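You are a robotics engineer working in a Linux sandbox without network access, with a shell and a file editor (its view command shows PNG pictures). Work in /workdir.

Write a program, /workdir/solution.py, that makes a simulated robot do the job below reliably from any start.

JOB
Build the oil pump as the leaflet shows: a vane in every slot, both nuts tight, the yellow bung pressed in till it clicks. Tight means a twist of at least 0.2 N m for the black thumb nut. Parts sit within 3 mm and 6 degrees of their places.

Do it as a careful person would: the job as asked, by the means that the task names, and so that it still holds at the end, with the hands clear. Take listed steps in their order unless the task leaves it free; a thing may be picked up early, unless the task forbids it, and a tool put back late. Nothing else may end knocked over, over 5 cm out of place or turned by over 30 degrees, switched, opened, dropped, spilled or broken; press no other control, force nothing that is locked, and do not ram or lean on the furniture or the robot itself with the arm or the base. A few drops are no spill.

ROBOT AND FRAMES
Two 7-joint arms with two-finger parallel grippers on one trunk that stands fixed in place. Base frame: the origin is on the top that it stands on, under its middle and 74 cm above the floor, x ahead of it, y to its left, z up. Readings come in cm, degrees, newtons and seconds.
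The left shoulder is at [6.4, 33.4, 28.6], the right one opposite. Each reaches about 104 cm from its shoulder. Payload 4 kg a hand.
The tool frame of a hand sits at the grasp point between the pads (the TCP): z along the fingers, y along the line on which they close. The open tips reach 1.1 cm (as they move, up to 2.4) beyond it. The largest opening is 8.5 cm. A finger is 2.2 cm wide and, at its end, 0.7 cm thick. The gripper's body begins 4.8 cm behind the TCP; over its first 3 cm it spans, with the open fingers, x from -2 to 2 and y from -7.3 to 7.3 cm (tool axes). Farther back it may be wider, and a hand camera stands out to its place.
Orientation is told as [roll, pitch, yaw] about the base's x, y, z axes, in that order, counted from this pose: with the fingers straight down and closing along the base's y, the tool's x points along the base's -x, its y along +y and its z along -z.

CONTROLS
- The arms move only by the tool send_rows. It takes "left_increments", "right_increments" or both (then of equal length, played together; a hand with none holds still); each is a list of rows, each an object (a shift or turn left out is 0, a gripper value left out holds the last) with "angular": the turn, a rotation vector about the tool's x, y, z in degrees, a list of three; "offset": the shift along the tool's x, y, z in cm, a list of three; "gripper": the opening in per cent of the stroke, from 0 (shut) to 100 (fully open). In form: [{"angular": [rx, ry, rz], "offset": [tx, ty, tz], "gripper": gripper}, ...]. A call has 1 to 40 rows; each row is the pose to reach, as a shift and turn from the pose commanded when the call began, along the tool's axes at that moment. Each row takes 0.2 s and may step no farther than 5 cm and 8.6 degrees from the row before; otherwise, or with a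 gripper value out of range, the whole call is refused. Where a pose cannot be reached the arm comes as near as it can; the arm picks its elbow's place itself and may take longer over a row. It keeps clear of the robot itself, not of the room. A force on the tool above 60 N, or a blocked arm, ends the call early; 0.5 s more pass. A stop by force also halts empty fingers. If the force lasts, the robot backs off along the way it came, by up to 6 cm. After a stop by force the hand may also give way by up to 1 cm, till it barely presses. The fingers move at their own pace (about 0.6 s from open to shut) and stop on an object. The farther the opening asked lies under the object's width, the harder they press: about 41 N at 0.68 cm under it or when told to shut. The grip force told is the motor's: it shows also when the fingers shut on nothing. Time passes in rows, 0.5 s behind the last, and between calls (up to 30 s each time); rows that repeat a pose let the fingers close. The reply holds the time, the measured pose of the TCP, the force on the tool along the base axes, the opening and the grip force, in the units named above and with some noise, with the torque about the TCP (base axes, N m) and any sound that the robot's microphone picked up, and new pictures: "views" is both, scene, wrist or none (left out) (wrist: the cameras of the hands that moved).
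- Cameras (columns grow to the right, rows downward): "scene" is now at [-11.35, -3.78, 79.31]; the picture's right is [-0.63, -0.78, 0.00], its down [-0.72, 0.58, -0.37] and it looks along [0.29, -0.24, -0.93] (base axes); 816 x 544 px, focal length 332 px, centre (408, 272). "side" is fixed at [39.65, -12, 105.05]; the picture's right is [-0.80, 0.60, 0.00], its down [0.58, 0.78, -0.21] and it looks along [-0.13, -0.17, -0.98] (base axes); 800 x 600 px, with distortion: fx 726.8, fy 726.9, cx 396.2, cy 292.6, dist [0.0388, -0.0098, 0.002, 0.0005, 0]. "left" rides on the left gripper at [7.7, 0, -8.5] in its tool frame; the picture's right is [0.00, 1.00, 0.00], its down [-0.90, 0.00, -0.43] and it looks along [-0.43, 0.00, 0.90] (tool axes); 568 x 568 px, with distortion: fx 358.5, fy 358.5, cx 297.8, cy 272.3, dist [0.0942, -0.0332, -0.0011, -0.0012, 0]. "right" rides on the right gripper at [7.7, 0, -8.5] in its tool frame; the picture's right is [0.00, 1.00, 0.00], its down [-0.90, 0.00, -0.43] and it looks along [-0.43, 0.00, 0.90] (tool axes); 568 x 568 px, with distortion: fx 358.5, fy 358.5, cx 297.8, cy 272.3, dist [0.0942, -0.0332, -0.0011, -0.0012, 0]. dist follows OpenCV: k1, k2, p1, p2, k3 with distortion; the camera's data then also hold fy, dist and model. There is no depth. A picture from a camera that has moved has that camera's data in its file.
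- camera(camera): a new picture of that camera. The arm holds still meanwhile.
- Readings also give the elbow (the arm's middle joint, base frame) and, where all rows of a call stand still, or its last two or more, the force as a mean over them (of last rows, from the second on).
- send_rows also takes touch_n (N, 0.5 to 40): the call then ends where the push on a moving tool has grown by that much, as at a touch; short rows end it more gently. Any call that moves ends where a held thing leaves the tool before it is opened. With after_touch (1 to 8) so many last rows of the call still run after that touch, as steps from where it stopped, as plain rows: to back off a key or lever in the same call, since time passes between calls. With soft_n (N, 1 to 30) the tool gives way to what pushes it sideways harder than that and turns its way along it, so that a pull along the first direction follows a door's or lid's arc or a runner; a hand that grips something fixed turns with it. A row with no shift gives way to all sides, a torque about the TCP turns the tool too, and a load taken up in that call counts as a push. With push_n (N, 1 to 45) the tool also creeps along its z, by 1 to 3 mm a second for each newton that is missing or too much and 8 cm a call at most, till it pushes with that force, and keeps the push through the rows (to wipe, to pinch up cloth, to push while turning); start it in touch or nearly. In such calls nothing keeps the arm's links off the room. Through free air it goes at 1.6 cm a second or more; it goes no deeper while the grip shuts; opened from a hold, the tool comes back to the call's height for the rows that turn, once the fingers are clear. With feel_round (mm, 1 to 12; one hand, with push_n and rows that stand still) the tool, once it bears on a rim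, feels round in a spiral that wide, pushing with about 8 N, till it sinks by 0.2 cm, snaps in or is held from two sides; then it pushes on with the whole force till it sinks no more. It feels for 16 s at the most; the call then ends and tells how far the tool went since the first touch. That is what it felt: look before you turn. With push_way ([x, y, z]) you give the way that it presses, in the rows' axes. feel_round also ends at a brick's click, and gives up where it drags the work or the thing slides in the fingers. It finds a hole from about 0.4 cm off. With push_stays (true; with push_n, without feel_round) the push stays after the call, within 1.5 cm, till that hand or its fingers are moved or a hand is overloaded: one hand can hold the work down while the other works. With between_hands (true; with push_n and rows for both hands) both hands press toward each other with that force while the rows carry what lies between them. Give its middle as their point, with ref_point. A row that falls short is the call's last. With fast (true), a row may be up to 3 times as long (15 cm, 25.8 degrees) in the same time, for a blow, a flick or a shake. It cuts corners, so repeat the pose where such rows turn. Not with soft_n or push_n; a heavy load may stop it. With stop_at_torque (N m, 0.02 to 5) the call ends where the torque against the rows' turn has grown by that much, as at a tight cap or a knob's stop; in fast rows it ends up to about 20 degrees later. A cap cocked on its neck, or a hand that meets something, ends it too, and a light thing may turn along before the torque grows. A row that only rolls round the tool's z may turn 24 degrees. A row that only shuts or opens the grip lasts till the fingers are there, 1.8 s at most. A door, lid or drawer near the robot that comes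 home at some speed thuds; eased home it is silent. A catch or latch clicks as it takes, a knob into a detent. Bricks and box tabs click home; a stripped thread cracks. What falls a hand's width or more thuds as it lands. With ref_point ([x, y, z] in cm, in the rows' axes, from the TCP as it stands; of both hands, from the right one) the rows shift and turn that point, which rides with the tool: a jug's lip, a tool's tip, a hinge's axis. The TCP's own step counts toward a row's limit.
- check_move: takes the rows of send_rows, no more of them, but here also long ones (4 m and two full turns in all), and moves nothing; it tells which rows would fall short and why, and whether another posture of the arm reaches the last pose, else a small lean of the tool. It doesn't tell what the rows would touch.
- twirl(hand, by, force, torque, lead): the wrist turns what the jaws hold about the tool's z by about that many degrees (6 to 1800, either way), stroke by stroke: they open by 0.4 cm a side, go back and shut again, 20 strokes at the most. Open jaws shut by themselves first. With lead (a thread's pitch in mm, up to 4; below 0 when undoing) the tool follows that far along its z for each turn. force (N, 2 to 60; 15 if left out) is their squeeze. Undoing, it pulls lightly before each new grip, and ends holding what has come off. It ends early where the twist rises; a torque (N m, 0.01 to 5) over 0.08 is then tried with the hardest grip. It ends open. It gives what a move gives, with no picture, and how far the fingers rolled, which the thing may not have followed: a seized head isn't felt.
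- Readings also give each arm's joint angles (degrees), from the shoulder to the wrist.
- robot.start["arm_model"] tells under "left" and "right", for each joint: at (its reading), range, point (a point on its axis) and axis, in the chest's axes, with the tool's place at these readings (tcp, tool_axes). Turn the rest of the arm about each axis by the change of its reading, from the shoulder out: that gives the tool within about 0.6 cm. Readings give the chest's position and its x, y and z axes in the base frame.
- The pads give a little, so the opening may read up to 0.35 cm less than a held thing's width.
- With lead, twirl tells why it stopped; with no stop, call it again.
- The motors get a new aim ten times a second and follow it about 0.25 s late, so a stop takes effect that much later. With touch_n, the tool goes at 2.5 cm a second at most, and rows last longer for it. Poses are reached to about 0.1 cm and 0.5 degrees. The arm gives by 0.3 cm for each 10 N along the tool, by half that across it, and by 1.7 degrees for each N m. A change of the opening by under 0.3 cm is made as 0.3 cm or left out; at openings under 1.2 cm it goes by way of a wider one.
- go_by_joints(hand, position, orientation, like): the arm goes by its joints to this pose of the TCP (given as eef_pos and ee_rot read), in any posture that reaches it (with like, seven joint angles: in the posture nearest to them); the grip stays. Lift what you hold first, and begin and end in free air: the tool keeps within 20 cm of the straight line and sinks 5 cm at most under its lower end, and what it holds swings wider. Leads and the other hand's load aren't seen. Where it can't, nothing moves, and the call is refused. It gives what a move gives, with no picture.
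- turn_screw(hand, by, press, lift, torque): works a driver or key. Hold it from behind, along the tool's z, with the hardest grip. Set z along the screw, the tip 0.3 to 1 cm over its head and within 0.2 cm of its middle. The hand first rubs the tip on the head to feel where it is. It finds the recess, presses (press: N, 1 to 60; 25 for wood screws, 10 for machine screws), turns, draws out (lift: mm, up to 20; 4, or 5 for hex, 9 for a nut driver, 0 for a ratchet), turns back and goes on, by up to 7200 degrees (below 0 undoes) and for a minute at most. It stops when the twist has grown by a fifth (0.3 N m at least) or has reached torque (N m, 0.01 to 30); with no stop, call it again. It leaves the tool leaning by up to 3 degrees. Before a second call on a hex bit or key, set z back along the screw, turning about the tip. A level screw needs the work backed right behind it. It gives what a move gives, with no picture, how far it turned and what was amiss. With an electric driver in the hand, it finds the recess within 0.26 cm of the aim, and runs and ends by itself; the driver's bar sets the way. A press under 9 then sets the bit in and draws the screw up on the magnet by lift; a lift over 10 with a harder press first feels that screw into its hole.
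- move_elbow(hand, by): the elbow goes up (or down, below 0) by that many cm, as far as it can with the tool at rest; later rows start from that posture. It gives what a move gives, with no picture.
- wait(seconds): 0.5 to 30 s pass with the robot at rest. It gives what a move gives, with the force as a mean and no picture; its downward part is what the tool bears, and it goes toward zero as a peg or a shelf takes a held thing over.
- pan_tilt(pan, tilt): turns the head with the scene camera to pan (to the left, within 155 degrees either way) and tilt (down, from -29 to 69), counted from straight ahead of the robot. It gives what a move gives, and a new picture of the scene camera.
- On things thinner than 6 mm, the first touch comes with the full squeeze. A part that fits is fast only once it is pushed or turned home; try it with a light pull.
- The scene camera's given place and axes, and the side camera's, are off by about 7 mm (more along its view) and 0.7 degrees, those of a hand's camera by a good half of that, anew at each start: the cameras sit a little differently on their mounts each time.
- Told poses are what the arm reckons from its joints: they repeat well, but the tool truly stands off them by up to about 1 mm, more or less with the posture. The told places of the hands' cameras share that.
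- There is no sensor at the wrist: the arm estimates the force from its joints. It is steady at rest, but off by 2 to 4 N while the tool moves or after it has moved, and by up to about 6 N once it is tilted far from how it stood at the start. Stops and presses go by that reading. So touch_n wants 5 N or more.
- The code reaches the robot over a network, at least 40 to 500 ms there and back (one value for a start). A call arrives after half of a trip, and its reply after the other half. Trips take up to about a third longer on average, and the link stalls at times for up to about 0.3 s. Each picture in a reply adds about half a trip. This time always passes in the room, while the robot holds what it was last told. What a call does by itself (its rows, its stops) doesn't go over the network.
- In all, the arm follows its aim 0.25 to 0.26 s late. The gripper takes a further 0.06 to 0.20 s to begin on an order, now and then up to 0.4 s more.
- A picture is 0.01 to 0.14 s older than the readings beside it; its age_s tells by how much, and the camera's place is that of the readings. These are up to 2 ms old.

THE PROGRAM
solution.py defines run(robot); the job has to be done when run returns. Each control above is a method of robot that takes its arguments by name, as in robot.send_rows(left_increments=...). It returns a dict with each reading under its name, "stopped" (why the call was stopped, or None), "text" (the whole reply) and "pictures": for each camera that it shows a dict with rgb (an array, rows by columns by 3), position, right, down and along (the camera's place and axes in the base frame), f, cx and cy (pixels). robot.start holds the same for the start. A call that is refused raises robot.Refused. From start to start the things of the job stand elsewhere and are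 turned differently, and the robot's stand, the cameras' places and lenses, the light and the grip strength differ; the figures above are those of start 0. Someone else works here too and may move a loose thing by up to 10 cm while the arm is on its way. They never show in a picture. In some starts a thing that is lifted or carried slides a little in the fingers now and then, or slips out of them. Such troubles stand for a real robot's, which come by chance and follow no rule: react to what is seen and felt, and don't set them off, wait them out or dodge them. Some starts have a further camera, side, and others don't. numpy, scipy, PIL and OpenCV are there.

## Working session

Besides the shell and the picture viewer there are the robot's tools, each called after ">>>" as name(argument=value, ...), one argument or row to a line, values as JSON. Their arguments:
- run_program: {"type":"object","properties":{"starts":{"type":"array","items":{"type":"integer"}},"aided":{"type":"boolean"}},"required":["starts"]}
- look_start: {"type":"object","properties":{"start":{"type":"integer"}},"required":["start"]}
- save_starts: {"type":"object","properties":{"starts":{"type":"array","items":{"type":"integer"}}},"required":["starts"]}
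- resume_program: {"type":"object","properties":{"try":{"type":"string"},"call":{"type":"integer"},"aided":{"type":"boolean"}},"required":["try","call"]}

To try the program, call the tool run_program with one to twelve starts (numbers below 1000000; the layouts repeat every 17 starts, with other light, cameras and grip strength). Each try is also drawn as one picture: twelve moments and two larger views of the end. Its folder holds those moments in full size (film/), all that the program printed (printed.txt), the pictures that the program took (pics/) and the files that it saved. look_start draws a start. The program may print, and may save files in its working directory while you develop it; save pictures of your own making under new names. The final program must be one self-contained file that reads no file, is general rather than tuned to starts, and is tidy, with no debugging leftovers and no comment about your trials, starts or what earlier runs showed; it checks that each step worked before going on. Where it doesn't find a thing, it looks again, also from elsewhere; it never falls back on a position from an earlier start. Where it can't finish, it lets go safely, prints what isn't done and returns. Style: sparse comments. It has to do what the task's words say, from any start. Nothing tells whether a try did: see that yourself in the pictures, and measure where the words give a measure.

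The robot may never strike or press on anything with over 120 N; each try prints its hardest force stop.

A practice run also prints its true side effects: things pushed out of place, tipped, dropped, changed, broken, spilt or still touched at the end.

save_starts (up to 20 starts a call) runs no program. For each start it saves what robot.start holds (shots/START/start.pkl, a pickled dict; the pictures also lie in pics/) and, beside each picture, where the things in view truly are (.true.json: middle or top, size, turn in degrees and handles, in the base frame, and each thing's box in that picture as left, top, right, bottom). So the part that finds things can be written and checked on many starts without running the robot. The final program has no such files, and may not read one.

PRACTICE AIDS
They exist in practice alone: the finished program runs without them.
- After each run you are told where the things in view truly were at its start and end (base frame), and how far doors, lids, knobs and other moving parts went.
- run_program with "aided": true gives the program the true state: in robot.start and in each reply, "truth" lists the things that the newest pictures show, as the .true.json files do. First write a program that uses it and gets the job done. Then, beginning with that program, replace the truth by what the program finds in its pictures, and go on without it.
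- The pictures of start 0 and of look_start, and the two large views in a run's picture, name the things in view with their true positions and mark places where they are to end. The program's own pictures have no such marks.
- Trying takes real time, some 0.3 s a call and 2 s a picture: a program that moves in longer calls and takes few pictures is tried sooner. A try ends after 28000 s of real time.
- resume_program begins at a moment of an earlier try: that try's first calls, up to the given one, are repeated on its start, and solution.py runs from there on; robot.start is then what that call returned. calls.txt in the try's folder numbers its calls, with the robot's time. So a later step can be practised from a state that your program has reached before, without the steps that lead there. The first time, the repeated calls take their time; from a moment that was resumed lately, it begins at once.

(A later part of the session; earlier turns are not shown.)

```bash
cd /workdir && wc -l src/*.py && cat src/g_plan.py
```

```text
   133 src/a_geom.py
    70 src/b_kin.py
   276 src/c_shapes.py
   253 src/d_vision.py
   288 src/e_arm.py
   185 src/f_find.py
   187 src/f_spot.py
   331 src/g_plan.py
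   302 src/h_bench.py
   215 src/i_job.py
   304 src/j_job.py
  2544 total
class Face:
    """Two opposite faces that the pads may take, across the y axis of a frame in the part.

    A crude one only serves to move the part on the bench; under a ledged one there is no room for the pads.
    """

    def __init__(self, width, half, low, high, cost=0., spin=0., frame=np.eye(4), crude=False, ledged=False):
        self.width, self.half, self.low, self.high, self.cost = width, half, low, high, cost
        self.frame, self.crude, self.ledged = frame @ flat(0, 0, 0, spin), crude, ledged
        self.grips = functools.cache(self.grips)

    def grips(self, lean):
        """Tool poses in the part's frame at this lean, and what their weakness costs."""
        R = leaning(0, lean)
        u, h = pairs(np.linspace(-self.half, self.half, 15), np.linspace(self.low, self.high, 17))
        tu, th = pairs(np.arange(-2.1, 2.2, 0.1 if self.width == 1.06 else 0.15 if self.half < 0.2 else 0.3),
                       np.arange(self.low - 1.2, self.high + 1.3, min(0.15, (self.high - self.low) / 5)))
        du, dh = u - tu[:, None], h - th[:, None]
        across, along = du * R[0, 0] + dh * R[2, 0], du * R[0, 2] + dh * R[2, 2]
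        on = (abs(across) < 1.05) & (along < -0.03) & (along > -3)
        n = np.maximum(on.sum(1), 1)
        mu, mh = on @ u / n, on @ h / n
        spread = np.sqrt(np.maximum(on @ (u * u + h * h) / n - mu ** 2 - mh ** 2, 1e-6))
        bite = on.mean(1) * (self.high - self.low) * max(1, self.half / 1.05)
        wanted = min(1.1, 0.8 * (self.high - self.low))
        good = (spread > (0.09 if self.ledged else 0.16)) & (abs(mu) < 1.5) & (bite > (0 if self.crude else 0.4 * wanted - 0.1))
        if self.ledged:
            good &= th - 1.1 * abs(R[2, 0]) > self.low + 0.03
        tips = np.c_[tu, 0 * tu, th][good]
        cost = 0.7 / spread + 3 * np.maximum(wanted - bite, 0) + 1.2 * mu ** 2 + 0.3 * ((on * across).sum(1) / n) ** 2
        return self.frame @ pose(tips - tip_reach(self.width) * R[:, 2], R), self.cost + cost[good]


def flange_faces(low, high):
    return [Face(5.4, 2.1, low, high)] + [Face(6.84, 0.3, low, high, 1, spin, crude=True) for spin in (-35.8, 35.8)]


def end_faces(length, half, high):
    return Face(length, half, -high, high, 2, frame=pose([0, 0, length / 2], about(0, 90)), crude=True)


FACES = {
    'plate': flange_faces(0, 0.6),
    'ring': flange_faces(0, 2.4),
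    'cover': flange_faces(0.15, 1.15) + [Face(2.78, 0.1, 1.32, 1.7, 0, a, crude=True, ledged=True) for a in range(0, 180, 15)],
    'rotor': [Face(4., 0.3, 0, 2.4, spin=30), Face(3.96, 0.1, 0, 2.4, 0.5), end_faces(2.4, 1.5, 1.5)],
    'vane': [Face(0.5, 0.53, 0, 2.3), Face(1.06, 0.25, 0, 2.3, spin=90, crude=True), end_faces(2.3, 0.53, 0.25)],
    'nut': [Face(2 * RIM, 0.1, 0.5, 1.5), end_faces(1.5, 0.6, 0.6)],
    'bung': [Face(2., 0.1, 1, 2), end_faces(2., 0.3, 0.3)],
}
LIFT = 3.5
BITE, WRIST_TORQUE = 46., 9.2


def likenesses(kind, T):
    """The poses in which the part looks the same."""
    turns = pose(R=about(2, np.arange(0, 360, PERIOD.get(kind, 180) or 15)))
    if tilt_of(T) > 30 and kind not in ('cover', 'nut', 'bung'):
        turns = np.vstack([turns, turns @ pose([0, 0, SHAPES[kind].high[2]], about(1, 180))])
    return T @ turns


def pad_floor(T, width):
    """The height of the pads' lowest corner."""
    corners = [(x, y * (width / 2 + 0.65), tip_reach(width)) for x in (-1.1, 1.1) for y in (-1, 1)]
    return apply(T, corners)[..., 2].min(-1)


def slack_opening(width):
    return max(width + 0.7, 1.3)


def slant_cost(T):
    """Steep hands are best, and the camera sees most from the upper side."""
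    lean = np.degrees(np.arccos(np.clip(-T[..., 2, 2], -1, 1)))
    under = np.degrees(np.arcsin(np.clip(-T[..., 2, 0], 0, 1)))
    return np.where((lean < 66) & (abs(T[..., 2, 1]) < 0.5), 0.6 * (lean / 40) ** 2 + (under / 35) ** 2, np.inf)


def cramp_cost(room):
    return 3 * max(0, 0.55 - room)


class Seat:
    """Where a part is to go. Above that, it hovers at rise, first meets something at entry, and may slide
    down by itself from fall; the pads stay above floor."""

    def __init__(self, T, rise, entry=0., fall=0., floor=0., sweep=0., on=None, give=0.3):
        self.T, self.rise, self.entry, self.fall, self.floor, self.sweep = T, rise, entry, fall, floor, sweep
        self.on, self.give = on, give

    def path(self, tool, drop=0.):
        """Tool poses from the hover down to the seat, and on through the first turn of a nut."""
        down = pose(np.outer(np.linspace(self.rise, drop, 4), UP)) @ tool[..., None, :, :]
        turns = [swung(down[..., -1:, :, :], self.T[:3, 3], -a) for a in np.arange(self.sweep, 0, -25)[::-1]]
        return np.concatenate([down] + turns, -3)


class Way:
    """One end of a carry: the tool pose at the part, the hover pose with its posture, and the cost."""

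    def __init__(self, cost, part, tool, hover, q, **more):
        self.cost, self.part, self.tool, self.hover, self.q = cost, part, tool, hover, q
        vars(self).update(more)


class Planner:
    def __init__(self, arm):
        self.arm, self.shunned = arm, []

    def reach_cost(self, paths):
        cost = slant_cost(paths[:, -1])
        steep = np.isfinite(cost)
        if steep.any():
            cost[steep] += self.arm.postures(paths[steep], 0.)[1].min(-1)
        return cost

    def fresh(self, tool):
        return not any(np.linalg.norm(tool[:3, 3] - T[:3, 3]) < 2 and gap(tool, T)[1] < 12 for T in self.shunned)

    def take(self, part, source, grip, width):
        """The way in to a part and out with it, or None."""
        tool, room = source @ grip, self.arm.hand_room
        shut = room(tool, width, [part], 0.6)
        if shut < 0.15 or not self.fresh(tool):
            return None
        for out in (UP, unit(UP - tool[:3, 2]), -tool[:3, 2]):
            path = np.array([shifted(tool, UP + s * out) for s in (LIFT - 1, (LIFT - 1) / 2, 0)] + [tool])
            for extra in (1.4, 0.9, 0.55):
                least = shut
                for T in path[::-1]:
                    least = min(least, room(T, width + extra, [part], 0.6)) if least >= 0.15 else least
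                if least >= min(shut, 0.25 if extra > 0.6 else 0.15):
                    found = self.arm.posture(path)
                    if found is None:
                        return None
                    cost = found[1] + slant_cost(tool) + cramp_cost(least) + (1.4 - extra) + (out is not UP) * 0.5
                    return Way(cost, source, tool, path[0], found[0][0], opening=width + extra, path=path)
        return None

    def put(self, part, seat, goal, grip, width):
        """The way down to a seat and out again with open fingers, or None."""
        tool = goal @ grip

        def room(T):
            least = self.arm.hand_room(T, slack_opening(width), [part], 0.6)
            return least if least < 0.15 else min(least, self.arm.hand_room(T, width, [part], 0.6))

        lowest = max(0., seat.floor - pad_floor(tool, width))
        if lowest > seat.fall or not self.fresh(tool) or room(shifted(tool, seat.fall * UP)) < 0.15:
            return None
        for drop in [*np.arange(lowest, seat.fall, 0.15), seat.fall]:
            least = room(shifted(tool, drop * UP))
            if least >= 0.15:
                break
        path = seat.path(tool, drop)
        found = self.arm.posture(path)
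        if found is None:
            return None
        for T in [*path, shifted(tool, (drop + 0.7) * UP)]:
            least = min(least, room(T))
            if least < 0.15:
                return None
        cost = found[1] + slant_cost(tool) + 0.5 * cramp_cost(least) + 1.2 * drop
        return Way(cost, goal, tool, path[0], found[0][0], seat=seat, drop=drop)

    @staticmethod
    def cheapest(costs, attempt, limit=np.inf):
        best = None
        for i in np.argsort(costs):
            if costs[i] >= (best.cost - 0.3 if best else limit):
                break
            way = attempt(i)
            if way and way.cost < (best.cost if best else limit):
                best = way
        return best

    @staticmethod
    def goals(kind, seats, every=False):
        return [(seat, T) for seat in seats for T in (likenesses(kind, seat.T) if every or seat.entry else [seat.T])]

    def deliver(self, part, seats, grip, width):
        """The best seat for a part that is in the hand."""
        goals = self.goals(part.kind, seats, tilt_of(seats[0].T) > 30)
        costs = self.reach_cost(np.array([seat.path(T @ grip) for seat, T in goals]))
        return self.cheapest(costs, lambda i: self.put(part, *goals[i], grip, width))

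    def options(self, part, sources, goals):
        """The grips that the arm may bring to both ends of a carry, with a lower bound of the cost, best first."""
        options, on_pump = [], goals[0][0].entry > 0
        for face, lean in itertools.product(FACES[part.kind], range(-180, 180, 5)):
            if face.crude and on_pump:
                continue
            G, costs = face.grips(lean)
            if not len(G) or not np.isfinite(slant_cost(sources @ G[0])).any():
                continue
            usual = G[costs.argmin()]
            at_goal = self.reach_cost(np.array([seat.path(T @ usual) for seat, T in goals]))
            if not np.isfinite(at_goal).any():
                continue
            at_source = self.reach_cost(np.stack([shifted(sources @ usual, LIFT * UP), sources @ usual], 1))
            seat, goal = goals[at_goal.argmin()]
            drop = np.maximum(seat.floor - pad_floor(goal @ G, face.width), 0)
            above = pad_floor(sources[at_source.argmin()] @ G, face.width) - self.arm.cell.level
            bound = costs + 1.2 * drop + 3 * np.maximum(0.55 - above - GRAZE, 0) + at_source.min() + at_goal.min()
            options += [(bound[i], costs[i], G[i], face.width, at_source, at_goal)
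                        for i in np.flatnonzero((above > 0.16 - GRAZE) & (drop <= seat.fall) & np.isfinite(bound))]
        return sorted(options, key=lambda option: option[0])

    def carry(self, part, seats, source=None, tries=1500):
        """The best grip that suits both the part's place and one of the seats, with the ways at both ends."""
        sources, goals = likenesses(part.kind, part.T if source is None else source), self.goals(part.kind, seats)
        best = None
        for n, (bound, cost, grip, width, at_source, at_goal) in enumerate(self.options(part, sources, goals)[:tries]):
            limit = best.cost if best else np.inf
            if bound > limit - 0.3 - n / 200:
                break
            take = self.cheapest(at_source, lambda i: self.take(part, sources[i], grip, width), limit - cost - at_goal.min())
            put = take and self.cheapest(at_goal, lambda i: self.put(part, *goals[i], grip, width), limit - cost - take.cost)
            if put:
                best = take
                vars(best).update(cost=cost + take.cost + put.cost, grip=grip, width=width, put=put)
        return best

    def strokes(self, nut, seated):
        """The way to a nut from which the hand can turn it clockwise in long, easy strokes."""
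        arm, face = self.arm, FACES['nut'][0]
        width, steps, best = face.width, 15, None
        spins = pose(R=about(2, -10. * np.arange(36)))
        runs = (np.arange(36)[:, None] + np.arange(steps + 1)) % 36
        for lean in range(-60, 61, 5):
            G, costs = face.grips(lean)
            costs = np.where(pad_floor(G, width) > 0.4, costs, np.inf)
            tools = seated @ spins @ G[costs.argmin()]
            q = arm.chain.solve(tools, SWIVELS[:, None])
            with np.errstate(invalid='ignore'):
                good = (arm.chain.slack(q) > 5) & (q[..., 5] > 18)
                good[good] = arm.link_room(q[good]) > 0.5 if good.any() else True
                for i in np.flatnonzero(good.any(0)):
                    good[:, i] &= self.fresh(tools[i]) and all(
                        arm.hand_room(tools[i], w, [nut], 0.4) > 0.25 for w in (width, width + 0.8))
                smooth = abs(np.diff(q[:, runs], axis=2)).max(-1) < 25
            length = np.cumprod(good[:, runs[:, 1:]] & smooth, axis=2).sum(2) * good
            cost = 40 / np.maximum(length, 0.01) + (SWIVELS[:, None] / 70) ** 2 + slant_cost(tools) + 0.3 * costs.min()
            for k, i in zip(*np.unravel_index(np.argsort(cost, axis=None)[:6], cost.shape)):
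                if length[k, i] < 4 or best and cost[k, i] > best.cost:
                    break
                path = arm.chain.follow(q[k, i], tools[runs[i, 1:length[k, i] + 1]])
                n = np.cumprod((arm.chain.slack(path) > 3) & (arm.link_room(path) > 0.3)).sum()
                hover = shifted(tools[i], LIFT * UP)
                above = arm.chain.solve(hover, SWIVELS[k])
                total = cost[k, i] + 40 / max(n, 0.01) - 40 / length[k, i]
                if (n >= 4 and arm.chain.slack(above) > 3 and arm.link_room(above) > 0.3
                        and arm.hand_room(hover, width + 1.4) > 0.3 and (not best or total < best.cost)):
                    best = Way(total, seated, tools[i], hover, above, sweep=10. * n)
        if not best:
            raise Trouble('no room to turn the nut')
        return best

    def rub(self, nut):
        """The way to set one pad of the wide open hand beside a nut's rim, and how hard the wrist can press there."""
        arm = self.arm
        toward, lean, side = pairs(np.arange(0, 360, 6), np.arange(-45, 46, 5), BOTH)
        R = leaning(toward, lean)
        out = side[:, None] * R[:, :, 1]
        along = np.cross(out, UP)
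        spot = apply(nut.T, UP) + RIM * out
        tools = pose(spot + (0.35 - STROKE / 2) * out - 0.55 * along - (tip_reach(STROKE) - 0.55) * R[:, :, 2], R)
        q, costs = arm.postures(np.stack([shifted(tools, d) for d in (LIFT * UP, 0 * UP, 2 * along - 3 * out)], 1))
        _, elbow, wrist, _ = arm.chain.frames(q[:, :, 1])
        levers = [abs((np.cross(spot[:, None] - wrist[..., :3, 3], push[:, None]) * axis).sum(-1)) / 100
                  for push in (out, out - 0.55 * along) for axis in (elbow[..., :3, 2], wrist[..., :3, 1])]
        bites = np.minimum(WRIST_TORQUE / np.nan_to_num(np.max(levers, 0), nan=9), BITE)
        costs = np.where(bites > BITE - 4, 0.3 * (costs + slant_cost(tools)[:, None]) + 0.4 * (BITE - bites), np.inf)

        def attempt(i):
            fit = [k for k in np.argsort(costs[i])[:3] if costs[i, k] < np.inf and arm.link_room(q[i, k]).min() > 0.3]
            for rise in (0., 0.25, 0.5) if fit and self.fresh(tools[i]) else ():
                tool = shifted(tools[i], rise * UP)
                moves = (-0.6 * out[i], 1.3 * along[i] - 0.6 * out[i], 1.3 * along[i], 0 * UP, LIFT * UP)
                if all(arm.hand_room(shifted(tool, d), STROKE, [nut], 0.4) > 0.3 for d in moves):
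                    return Way(costs[i, fit[0]] + 2 * rise, nut.T, tool, shifted(tools[i], LIFT * UP), q[i, fit[0], 0],
                               axes=np.array([out[i], along[i], UP]), bite=bites[i, fit[0]])
            return None

        way = self.cheapest(costs.min(1), attempt)
        if not way:
            raise Trouble('no room to tighten the nut')
        return way

    def poke(self, point, part, shift=0 * UP):
        """The way to a point on a part, to press on it with the shut fingers' lowest edge and draw it along, or None."""
        toward, lean = pairs(np.arange(0, 360, 15), [a for a in range(-60, 61, 5) if a])
        R = leaning(toward, lean)
        edge = np.c_[-1.1 * np.sign(lean), 0 * lean, 0 * lean + tip_reach(0)]
        tools = pose(point - (R @ edge[..., None])[..., 0], R)
        paths = np.stack([shifted(tools, d) for d in (LIFT * UP, shift + LIFT * UP, shift, shift / 2, -UP, 0 * UP)], 1)

        def attempt(i):
            if (self.fresh(tools[i]) and all(self.arm.hand_room(T, 0, [part], 0.6) > 0.2 for T in paths[i, [5, 3, 2, 1, 0]])
                    and self.arm.hand_room(shifted(tools[i], 0.6 * UP), 0, (), 0.6) > 0.05):
                found = self.arm.posture(paths[i], self.arm.q)
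                return found and Way(found[1] + slant_cost(tools[i]), part.T, tools[i], paths[i, 0], found[0][0])
            return None

        return self.cheapest(self.reach_cost(paths), attempt)

    def vantage(self, target, distance, taken, refused, home):
        """A posture from which the camera sees a point, unlike the views taken; far from home the hand stays high."""
        arm = self.arm
        toward, slant, far = pairs(np.arange(0, 360, 15), (-35, -15, 0, 20, 35), (1, 1.25, 1.6, 2.1))
        R = leaning(toward, slant + 21)
        eyes = target + (distance * far)[:, None] * (about(2, toward) @ about(1, slant) @ UP)
        tools = pose(eyes - R @ MOUNT[:3, 3], R)
        q, costs = arm.postures(tools[:, None], 6.)
        costs = (costs + np.nan_to_num(abs(q[:, :, 0] - arm.q).max(-1)) / 90).min(1) + 4 * (far - 1)
        costs[(np.linalg.norm((tools[:, :3, 3] - home)[:, :2], axis=1) > 33) & (tools[:, 2, 3] < 14)] = np.inf
        for T in refused:
            costs[np.linalg.norm(tools[:, :3, :3] - T[:3, :3], axis=(1, 2)) < 0.9] += 6
        for view in taken:
            like = unit(eyes - target) @ unit(view.T[:3, 3] - target)
            costs += 5 * np.exp((like - 1) / 0.12) + np.maximum(R[:, :, 1] @ view.tool[:3, 1], 0)
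        for i in np.argsort(costs)[:np.isfinite(costs).sum()]:
            sight = np.linspace(eyes[i], target, 12)[:-1]
            if (min(line_distance(sight, a, b).min() - r for a, b, r in arm.column() + arm.posts()) > 0
                    and not hidden(eyes[i], target[None], arm.cell.all('leaflet')).any()
                    and arm.hand_room(tools[i], STROKE) > 2.5):
                found = arm.posture(tools[i][None], arm.q)
                if found:
                    return found[0][0]
        raise Trouble('no place to look from')
```

```bash
cd /workdir && cat src/j_job.py
```

```text
PATIENCE = 14
TIGHT = 0.2
ORDER = ['plate', 'rotor', 'ring', *['vane'] * 6, 'plate', 'cover', 'nut', 'nut', 'bung']


class Job(Handler):
    def seat(self, z, top, fall, floor, across=0., spin=0., sweep=0., on=None, give=0.3):
        """A seat at a height over the body's foot, where things stand up to the height top."""
        base = self.body.T if on is None else flat(*on.T[:2, 3], self.cell.level, yaw_of(on.T))
        T = base @ flat(0, 0, z, spin) @ flat(across, 0)
        return Seat(T, max(STUD_TOP, top) + 1.3 - z, top - z, fall, floor + self.cell.level + 0.2, sweep, on, give)

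    def seats(self, kind):
        """The free seats for the next part."""
        done = {t.kind: t for t in self.fitted}
        low, high = DECK + PLATE, DECK + PLATE + ROTOR
        if kind == 'plate':
            z = high if done else DECK
            return [self.seat(z, STUD_TOP, 1.6 - 0.6 * bool(done), z)]
        if kind == 'rotor':
            return [self.seat(low, SHAFT_TOP, 1.2, low)]
        if kind == 'ring':
            return [self.seat(low, STUD_TOP, 1.6, low)]
        if kind == 'cover':
            return [self.seat(high + PLATE, STUD_TOP, 0.8, high + PLATE)]
        if kind == 'bung':
            return [self.seat(BUNG_SEAT + 0.2, BOSS_TOP, 0, BOSS_TOP + 0.2, on=done['cover'], give=0.5)]
        if kind == 'vane':
            seats = [self.seat(low, high, 1.6, high, SLOT, a, on=done['rotor']) for a in SIX]
        else:
            seats = [self.seat(NUT_START - 0.15, STUD_TOP, 0, BOSS_TOP, STUD, a, 80, give=0.45) for a in (0, 180)]
        return [s for s in seats if all(np.linalg.norm((t.T - s.T)[:2, 3]) > 0.7 for t in self.fitted if t.kind == kind)]

    def nests(self, kind):
        seats = [s.T for s in self.seats(kind)] if kind == ORDER[len(self.fitted)] else []
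        return super().nests(kind) + seats

    def fit(self, part):
        """Brings a part to a free seat and lowers it; gives the way, with the part still in the hand."""
        arm, seats = self.arm, self.seats(part.kind)
        for _ in range(5):
            way = self.fetch(part, seats)
            if way.seat in seats:
                break
            self.put_down(way)
        else:
            raise Trouble(f'the {part.kind} could not be brought into a good grip')
        arm.travel(way.q)
        for _ in range(2 if part.kind == 'vane' else 3):
            arm.move(shifted(way.part @ inv(arm.hold), (way.seat.entry + 0.7) * UP), 0.5, touch_n=20.)
            view = arm.look()
            self.measure_hold(view)
            if gap(way.part @ inv(arm.hold), way.tool)[1] > 8:
                way = self.planner.deliver(part, seats, inv(arm.hold), arm.width)
                if not way:
                    raise Trouble(f'the {part.kind} has turned between the pads')
                self.retreat()
                arm.travel(way.q)
                continue
            arm.register(view, [self.body] + self.fitted, self.others())
            if way.seat.on:
                before = way.seat.on.T
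                fit_on_bench([view], way.seat.on, self.others(), (2.5, 1.5), (0.05, 0.05, 0.005, 0.01, 0.01, 3))
                way.part = way.seat.on.T @ inv(before) @ way.part
            if self.lower(way) < way.seat.give:
                return way
        raise Trouble(f"the {part.kind} doesn't slide into place")

    def shows(self, part, view):
        """Whether a view shows the part on the pump; if so, its place is measured."""
        self.arm.register(view, [self.body] + [t for t in self.fitted if t is not part], self.others())
        if part.kind == 'vane':
            return self.slot_filled(part, view)
        lock_on([Trace(view, part, self.others())], part, pose(np.outer(np.arange(-0.3, 1.01, 0.05), UP)))
        spin = 2 if PERIOD.get(part.kind, 1) else 0.01
        part.score = fit_on_bench([view], part, self.others(), (2.5, 1.5), (0.06, 0.06, 0.3, 0.5, 0.5, spin))
        return part.score > 0.3 and tinted(part.kind, colour([view], part, self.others()))

    def slot_filled(self, vane, view):
        """An empty slot shows the bronze plate below; a vane is as grey as the rotor, but darker."""
        rotor, = self.cell.all('rotor')
        slot = shades([view], apply(vane.T, at(np.c_[np.arange(-3, 4) / 10, np.zeros(7)], 2.35)), [self.body])
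        steel = shades([view], apply(rotor.T, at(hexagon(1.5), ROTOR)), [self.body])
        return (len(slot) > 3 and len(steel) > 1 and np.mean(warmth(slot) < np.median(warmth(steel)) + 0.06) > 0.7
                and np.median(slot) < 0.8 * np.median(steel))

    def sight(self, part):
        """Looks at a part on the pump from where the hand is, and from elsewhere if that doesn't show it."""
        place = part.T
        if self.shows(part, self.arm.look()):
            return
        self.retreat()
        for view in self.close_views(part.centre, 17, 2):
            part.T = place
            if self.shows(part, view):
                return
        part.T = place
        raise Lost(part, "isn't on its seat")

    def push(self, part, points, height, force):
        ways = [self.planner.poke(apply(part.T, point), part) for point in points]
        if not any(ways):
            raise Trouble(f'no room to press the {part.kind}')
        for way in filter(None, ways):
            self.press(part, way, height + 0.03 * force, force)

    def stack(self, part):
        self.release(self.fit(part))
        self.arm.fingers(max(self.arm.opening, 5))

    def bed(self, part):
        """Makes sure that a part lies all the way down."""
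        seat = min(self.seats(part.kind), key=lambda s: np.linalg.norm(s.T[:3, 3] - part.centre))
        for last in (False, True):
            self.sight(part)
            height = part.T[2, 3] - seat.T[2, 3]
            if height < 0.25:
                return
            if not last:
                self.push(part, part.shape.spots[[0, 3]], height, 15.)
                part.T = shifted(part.T, -height * UP)
        part.askew = True
        raise Trouble(f'the {part.kind} hangs above its seat')

    def start_nut(self, nut):
        """Sets a nut on a stud and turns it till a light pull shows that the thread has it."""
        arm = self.arm
        way = self.fit(nut)
        pressed, axis = arm.goal, way.part[:3, 3]
        arm.play([swung(pressed, axis, -a) for a in np.linspace(0, way.seat.sweep, 14)[1:]])
        before = arm.T
        arm.move(shifted(arm.goal, (before[2, 3] - arm.goal[2, 3] + 0.3) * UP), 0.15)
        if arm.T[2, 3] - before[2, 3] > 0.17:
            raise Trouble("the nut didn't take the thread")
        arm.move(before, 0.15)
        way.part = flat(*axis[:2], self.cell.level + NUT_START)
        self.release(way)

    def stroke(self, turns, slack):
        """Turns the nut in the hardest grip, then opens and goes back."""
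        arm = self.arm
        stopped = arm.play(turns, 0)
        if not stopped or 'left the' in stopped:
            reached = np.argmin([gap(T, arm.goal)[1] for T in turns])
            stopped = arm.play([turns[reached], *turns[reached::-1]] if stopped else turns[::-1], slack)
        if stopped:
            raise Trouble(f'the hand was stopped at the nut: {stopped}')

    def run_down(self, nut):
        """Turns the nut in strokes till it sinks no more and the pads slip on it in their hardest grip."""
        arm, width = self.arm, FACES['nut'][0].width
        seat = flat(*nut.T[:2, 3], self.cell.level + NUT_SEAT)
        way = self.planner.strokes(nut, shifted(seat, 0.1 * UP))
        arm.fingers(width + 1.4)
        self.planner.shunned.append(way.tool)
        arm.travel(way.q)
        self.sight(nut)
        tool = shifted(way.tool, (nut.T - seat)[:3, 3] * (1, 1, 0))
        if gap(arm.T, way.hover)[0] > 1 or arm.move(tool, 0.5, touch_n=TOUCH):
            raise Trouble("the fingers can't get round the nut")
        self.planner.shunned.pop()
        turns = [swung(tool, nut.T[:3, 3], -a) for a in np.linspace(0, way.sweep, int(way.sweep / 8) + 2)]
        heights = []
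        for _ in range(12):
            arm.fingers(width + 1.4)
            if not self.shows(nut, arm.look()):
                raise Trouble('the nut is hard to see')
            heights.append(nut.T[2, 3] - seat[2, 3])
            if len(heights) > 2 and heights[-3] - heights[-1] < 0.16:
                if heights[-1] < 0.26:
                    arm.move(shifted(tool, LIFT * UP), 0.7)
                    return
                if heights[-1] > 0.5:
                    nut.askew = True
                    break
            for _ in range(round(450 / way.sweep)):
                self.stroke(turns, width + 0.8)
        raise Trouble("the nut doesn't run down")

    def roll(self, way):
        """Presses one pad on a nut's rim and draws it along; gives the greatest twist that the nut bore."""
        arm = self.arm
        zero, start = arm.read('wrist_force'), arm.T[:3, 3]
        wanted, twist = np.array([way.bite, 0., 0.]), 0.
        for _ in range(40):
            force, moved = way.axes @ (arm.read('wrist_force') - zero), way.axes @ (arm.T[:3, 3] - start)
            twist = max(twist, -force[1] * RIM / 100)
            if twist > 1.4 * TIGHT or (abs(moved) > (1.2, 1.1, 0.5)).any():
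                break
            if force[0] > way.bite - 4 or wanted[1]:
                wanted[1] = force[1] - 10
            arm.strain(shifted(arm.goal, np.clip((force - wanted) / 45, -0.35, 0.35) @ way.axes))
        arm.strain(arm.T)
        arm.move(shifted(arm.T, 0.5 * way.axes[0]), 0.2)
        return twist

    def tighten(self, nut):
        """Runs the nut down, then measures its twist with one pad, which can press harder than the grip does."""
        arm = self.arm
        self.run_down(nut)
        way = self.planner.rub(nut)
        self.planner.shunned.append(way.tool)
        arm.travel(way.q)
        arm.fingers(STROKE)
        arm.register(arm.look(), [self.body] + self.fitted, self.others())
        for _ in range(3):
            if arm.move(way.tool, 0.5, touch_n=TOUCH):
                raise Trouble("the pad can't get to the nut's rim")
            if self.roll(way) > 1.2 * TIGHT:
                arm.move(shifted(arm.goal, LIFT * UP), 0.7)
                return
        raise Trouble("the nut isn't tight")

    def set_bung(self, bung):
        """Sets the bung in its hole and pushes it on while the pads keep it straight."""
        way = self.fit(bung)
        self.cell.clicks = 0
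        self.arm.move(shifted(self.arm.goal, -0.9 * UP), 0.1, touch_n=22.)
        self.release(way)
        self.arm.fingers(5)

    def press_home(self, bung):
        for force in (30., 40., 40., None):
            self.sight(bung)
            height = bung.T[2, 3] - self.cell.level - BUNG_SEAT
            if height < (0.5 if self.cell.clicks else 0.15):
                return
            if force:
                self.cell.clicks = 0
                self.push(bung, [(0, 0, 2)], height, force)
        bung.askew = True
        raise Trouble("the bung doesn't click home")

    def survey(self):
        self.find_pump()
        self.take_stock(self.overview)
        self.study_pump()

    def add(self, kind):
        """Fits one part; any that lies on the pump is taken first."""
        if not self.loose(kind) and kind not in self.last_seen:
            self.take_stock(self.sweep(self.arm))
        loose = sorted(self.loose(kind), key=lambda t: self.body.clearance(t) > 2.9)
        part = loose[0] if loose else self.search(kind, self.last_seen.get(kind, self.body.centre))
        place, finish = {'nut': (self.start_nut, self.tighten),
                         'bung': (self.set_bung, self.press_home)}.get(kind, (self.stack, self.bed))
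        seat = nested(part, [s.T for s in self.seats(kind)])
        if part.askew or seat is None or part.bottom - seat[2, 3] > 0.9:
            place(part)
        elif kind not in ('nut', 'bung'):
            part.T = seat
        finish(part)
        self.fitted.append(part)
        self.planner.shunned.clear()

    def recover(self, trouble):
        """Gets the hands free, and finds a part that has been lost."""
        if isinstance(trouble, Lost):
            self.cell.things.remove(trouble.part)
            self.last_seen[trouble.part.kind] = trouble.part.centre
        self.retreat()
        if self.arm.held:
            self.set_down()
        if self.arm is not self.main:
            self.dismiss()
        if isinstance(trouble, Lost):
            lost = trouble.part
            if lost.misses > 2:
                self.ghosts.append(lost.centre)
            found = self.search(lost.kind, lost.centre)
            found.misses = lost.misses * (np.linalg.norm(found.centre - lost.centre) < 1)

    def assemble(self):
        trouble, patience = None, PATIENCE
        while len(self.fitted) < len(ORDER):
            try:
                if trouble:
                    self.recover(trouble)
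                self.add(ORDER[len(self.fitted)])
                trouble, patience = None, PATIENCE
            except (Trouble, ValueError) as new:
                trouble, patience = new, patience - (5 if isinstance(new, Missing) else 1)
                if patience <= 0:
                    raise

    def leave(self):
        """Lets go of anything that is held, and takes the hands away from the work."""
        with contextlib.suppress(Trouble, ValueError):
            self.retreat()
            if self.arm.held:
                self.set_down()
        with contextlib.suppress(Trouble, ValueError):
            self.park(self.arm)


def run(robot):
    job = Job(robot)
    try:
        job.survey()
        job.assemble()
    except Exception as trouble:
        print(f"Not done: {', '.join(ORDER[len(job.fitted):])} ({trouble}).")
    if job.body:
        job.leave()
```

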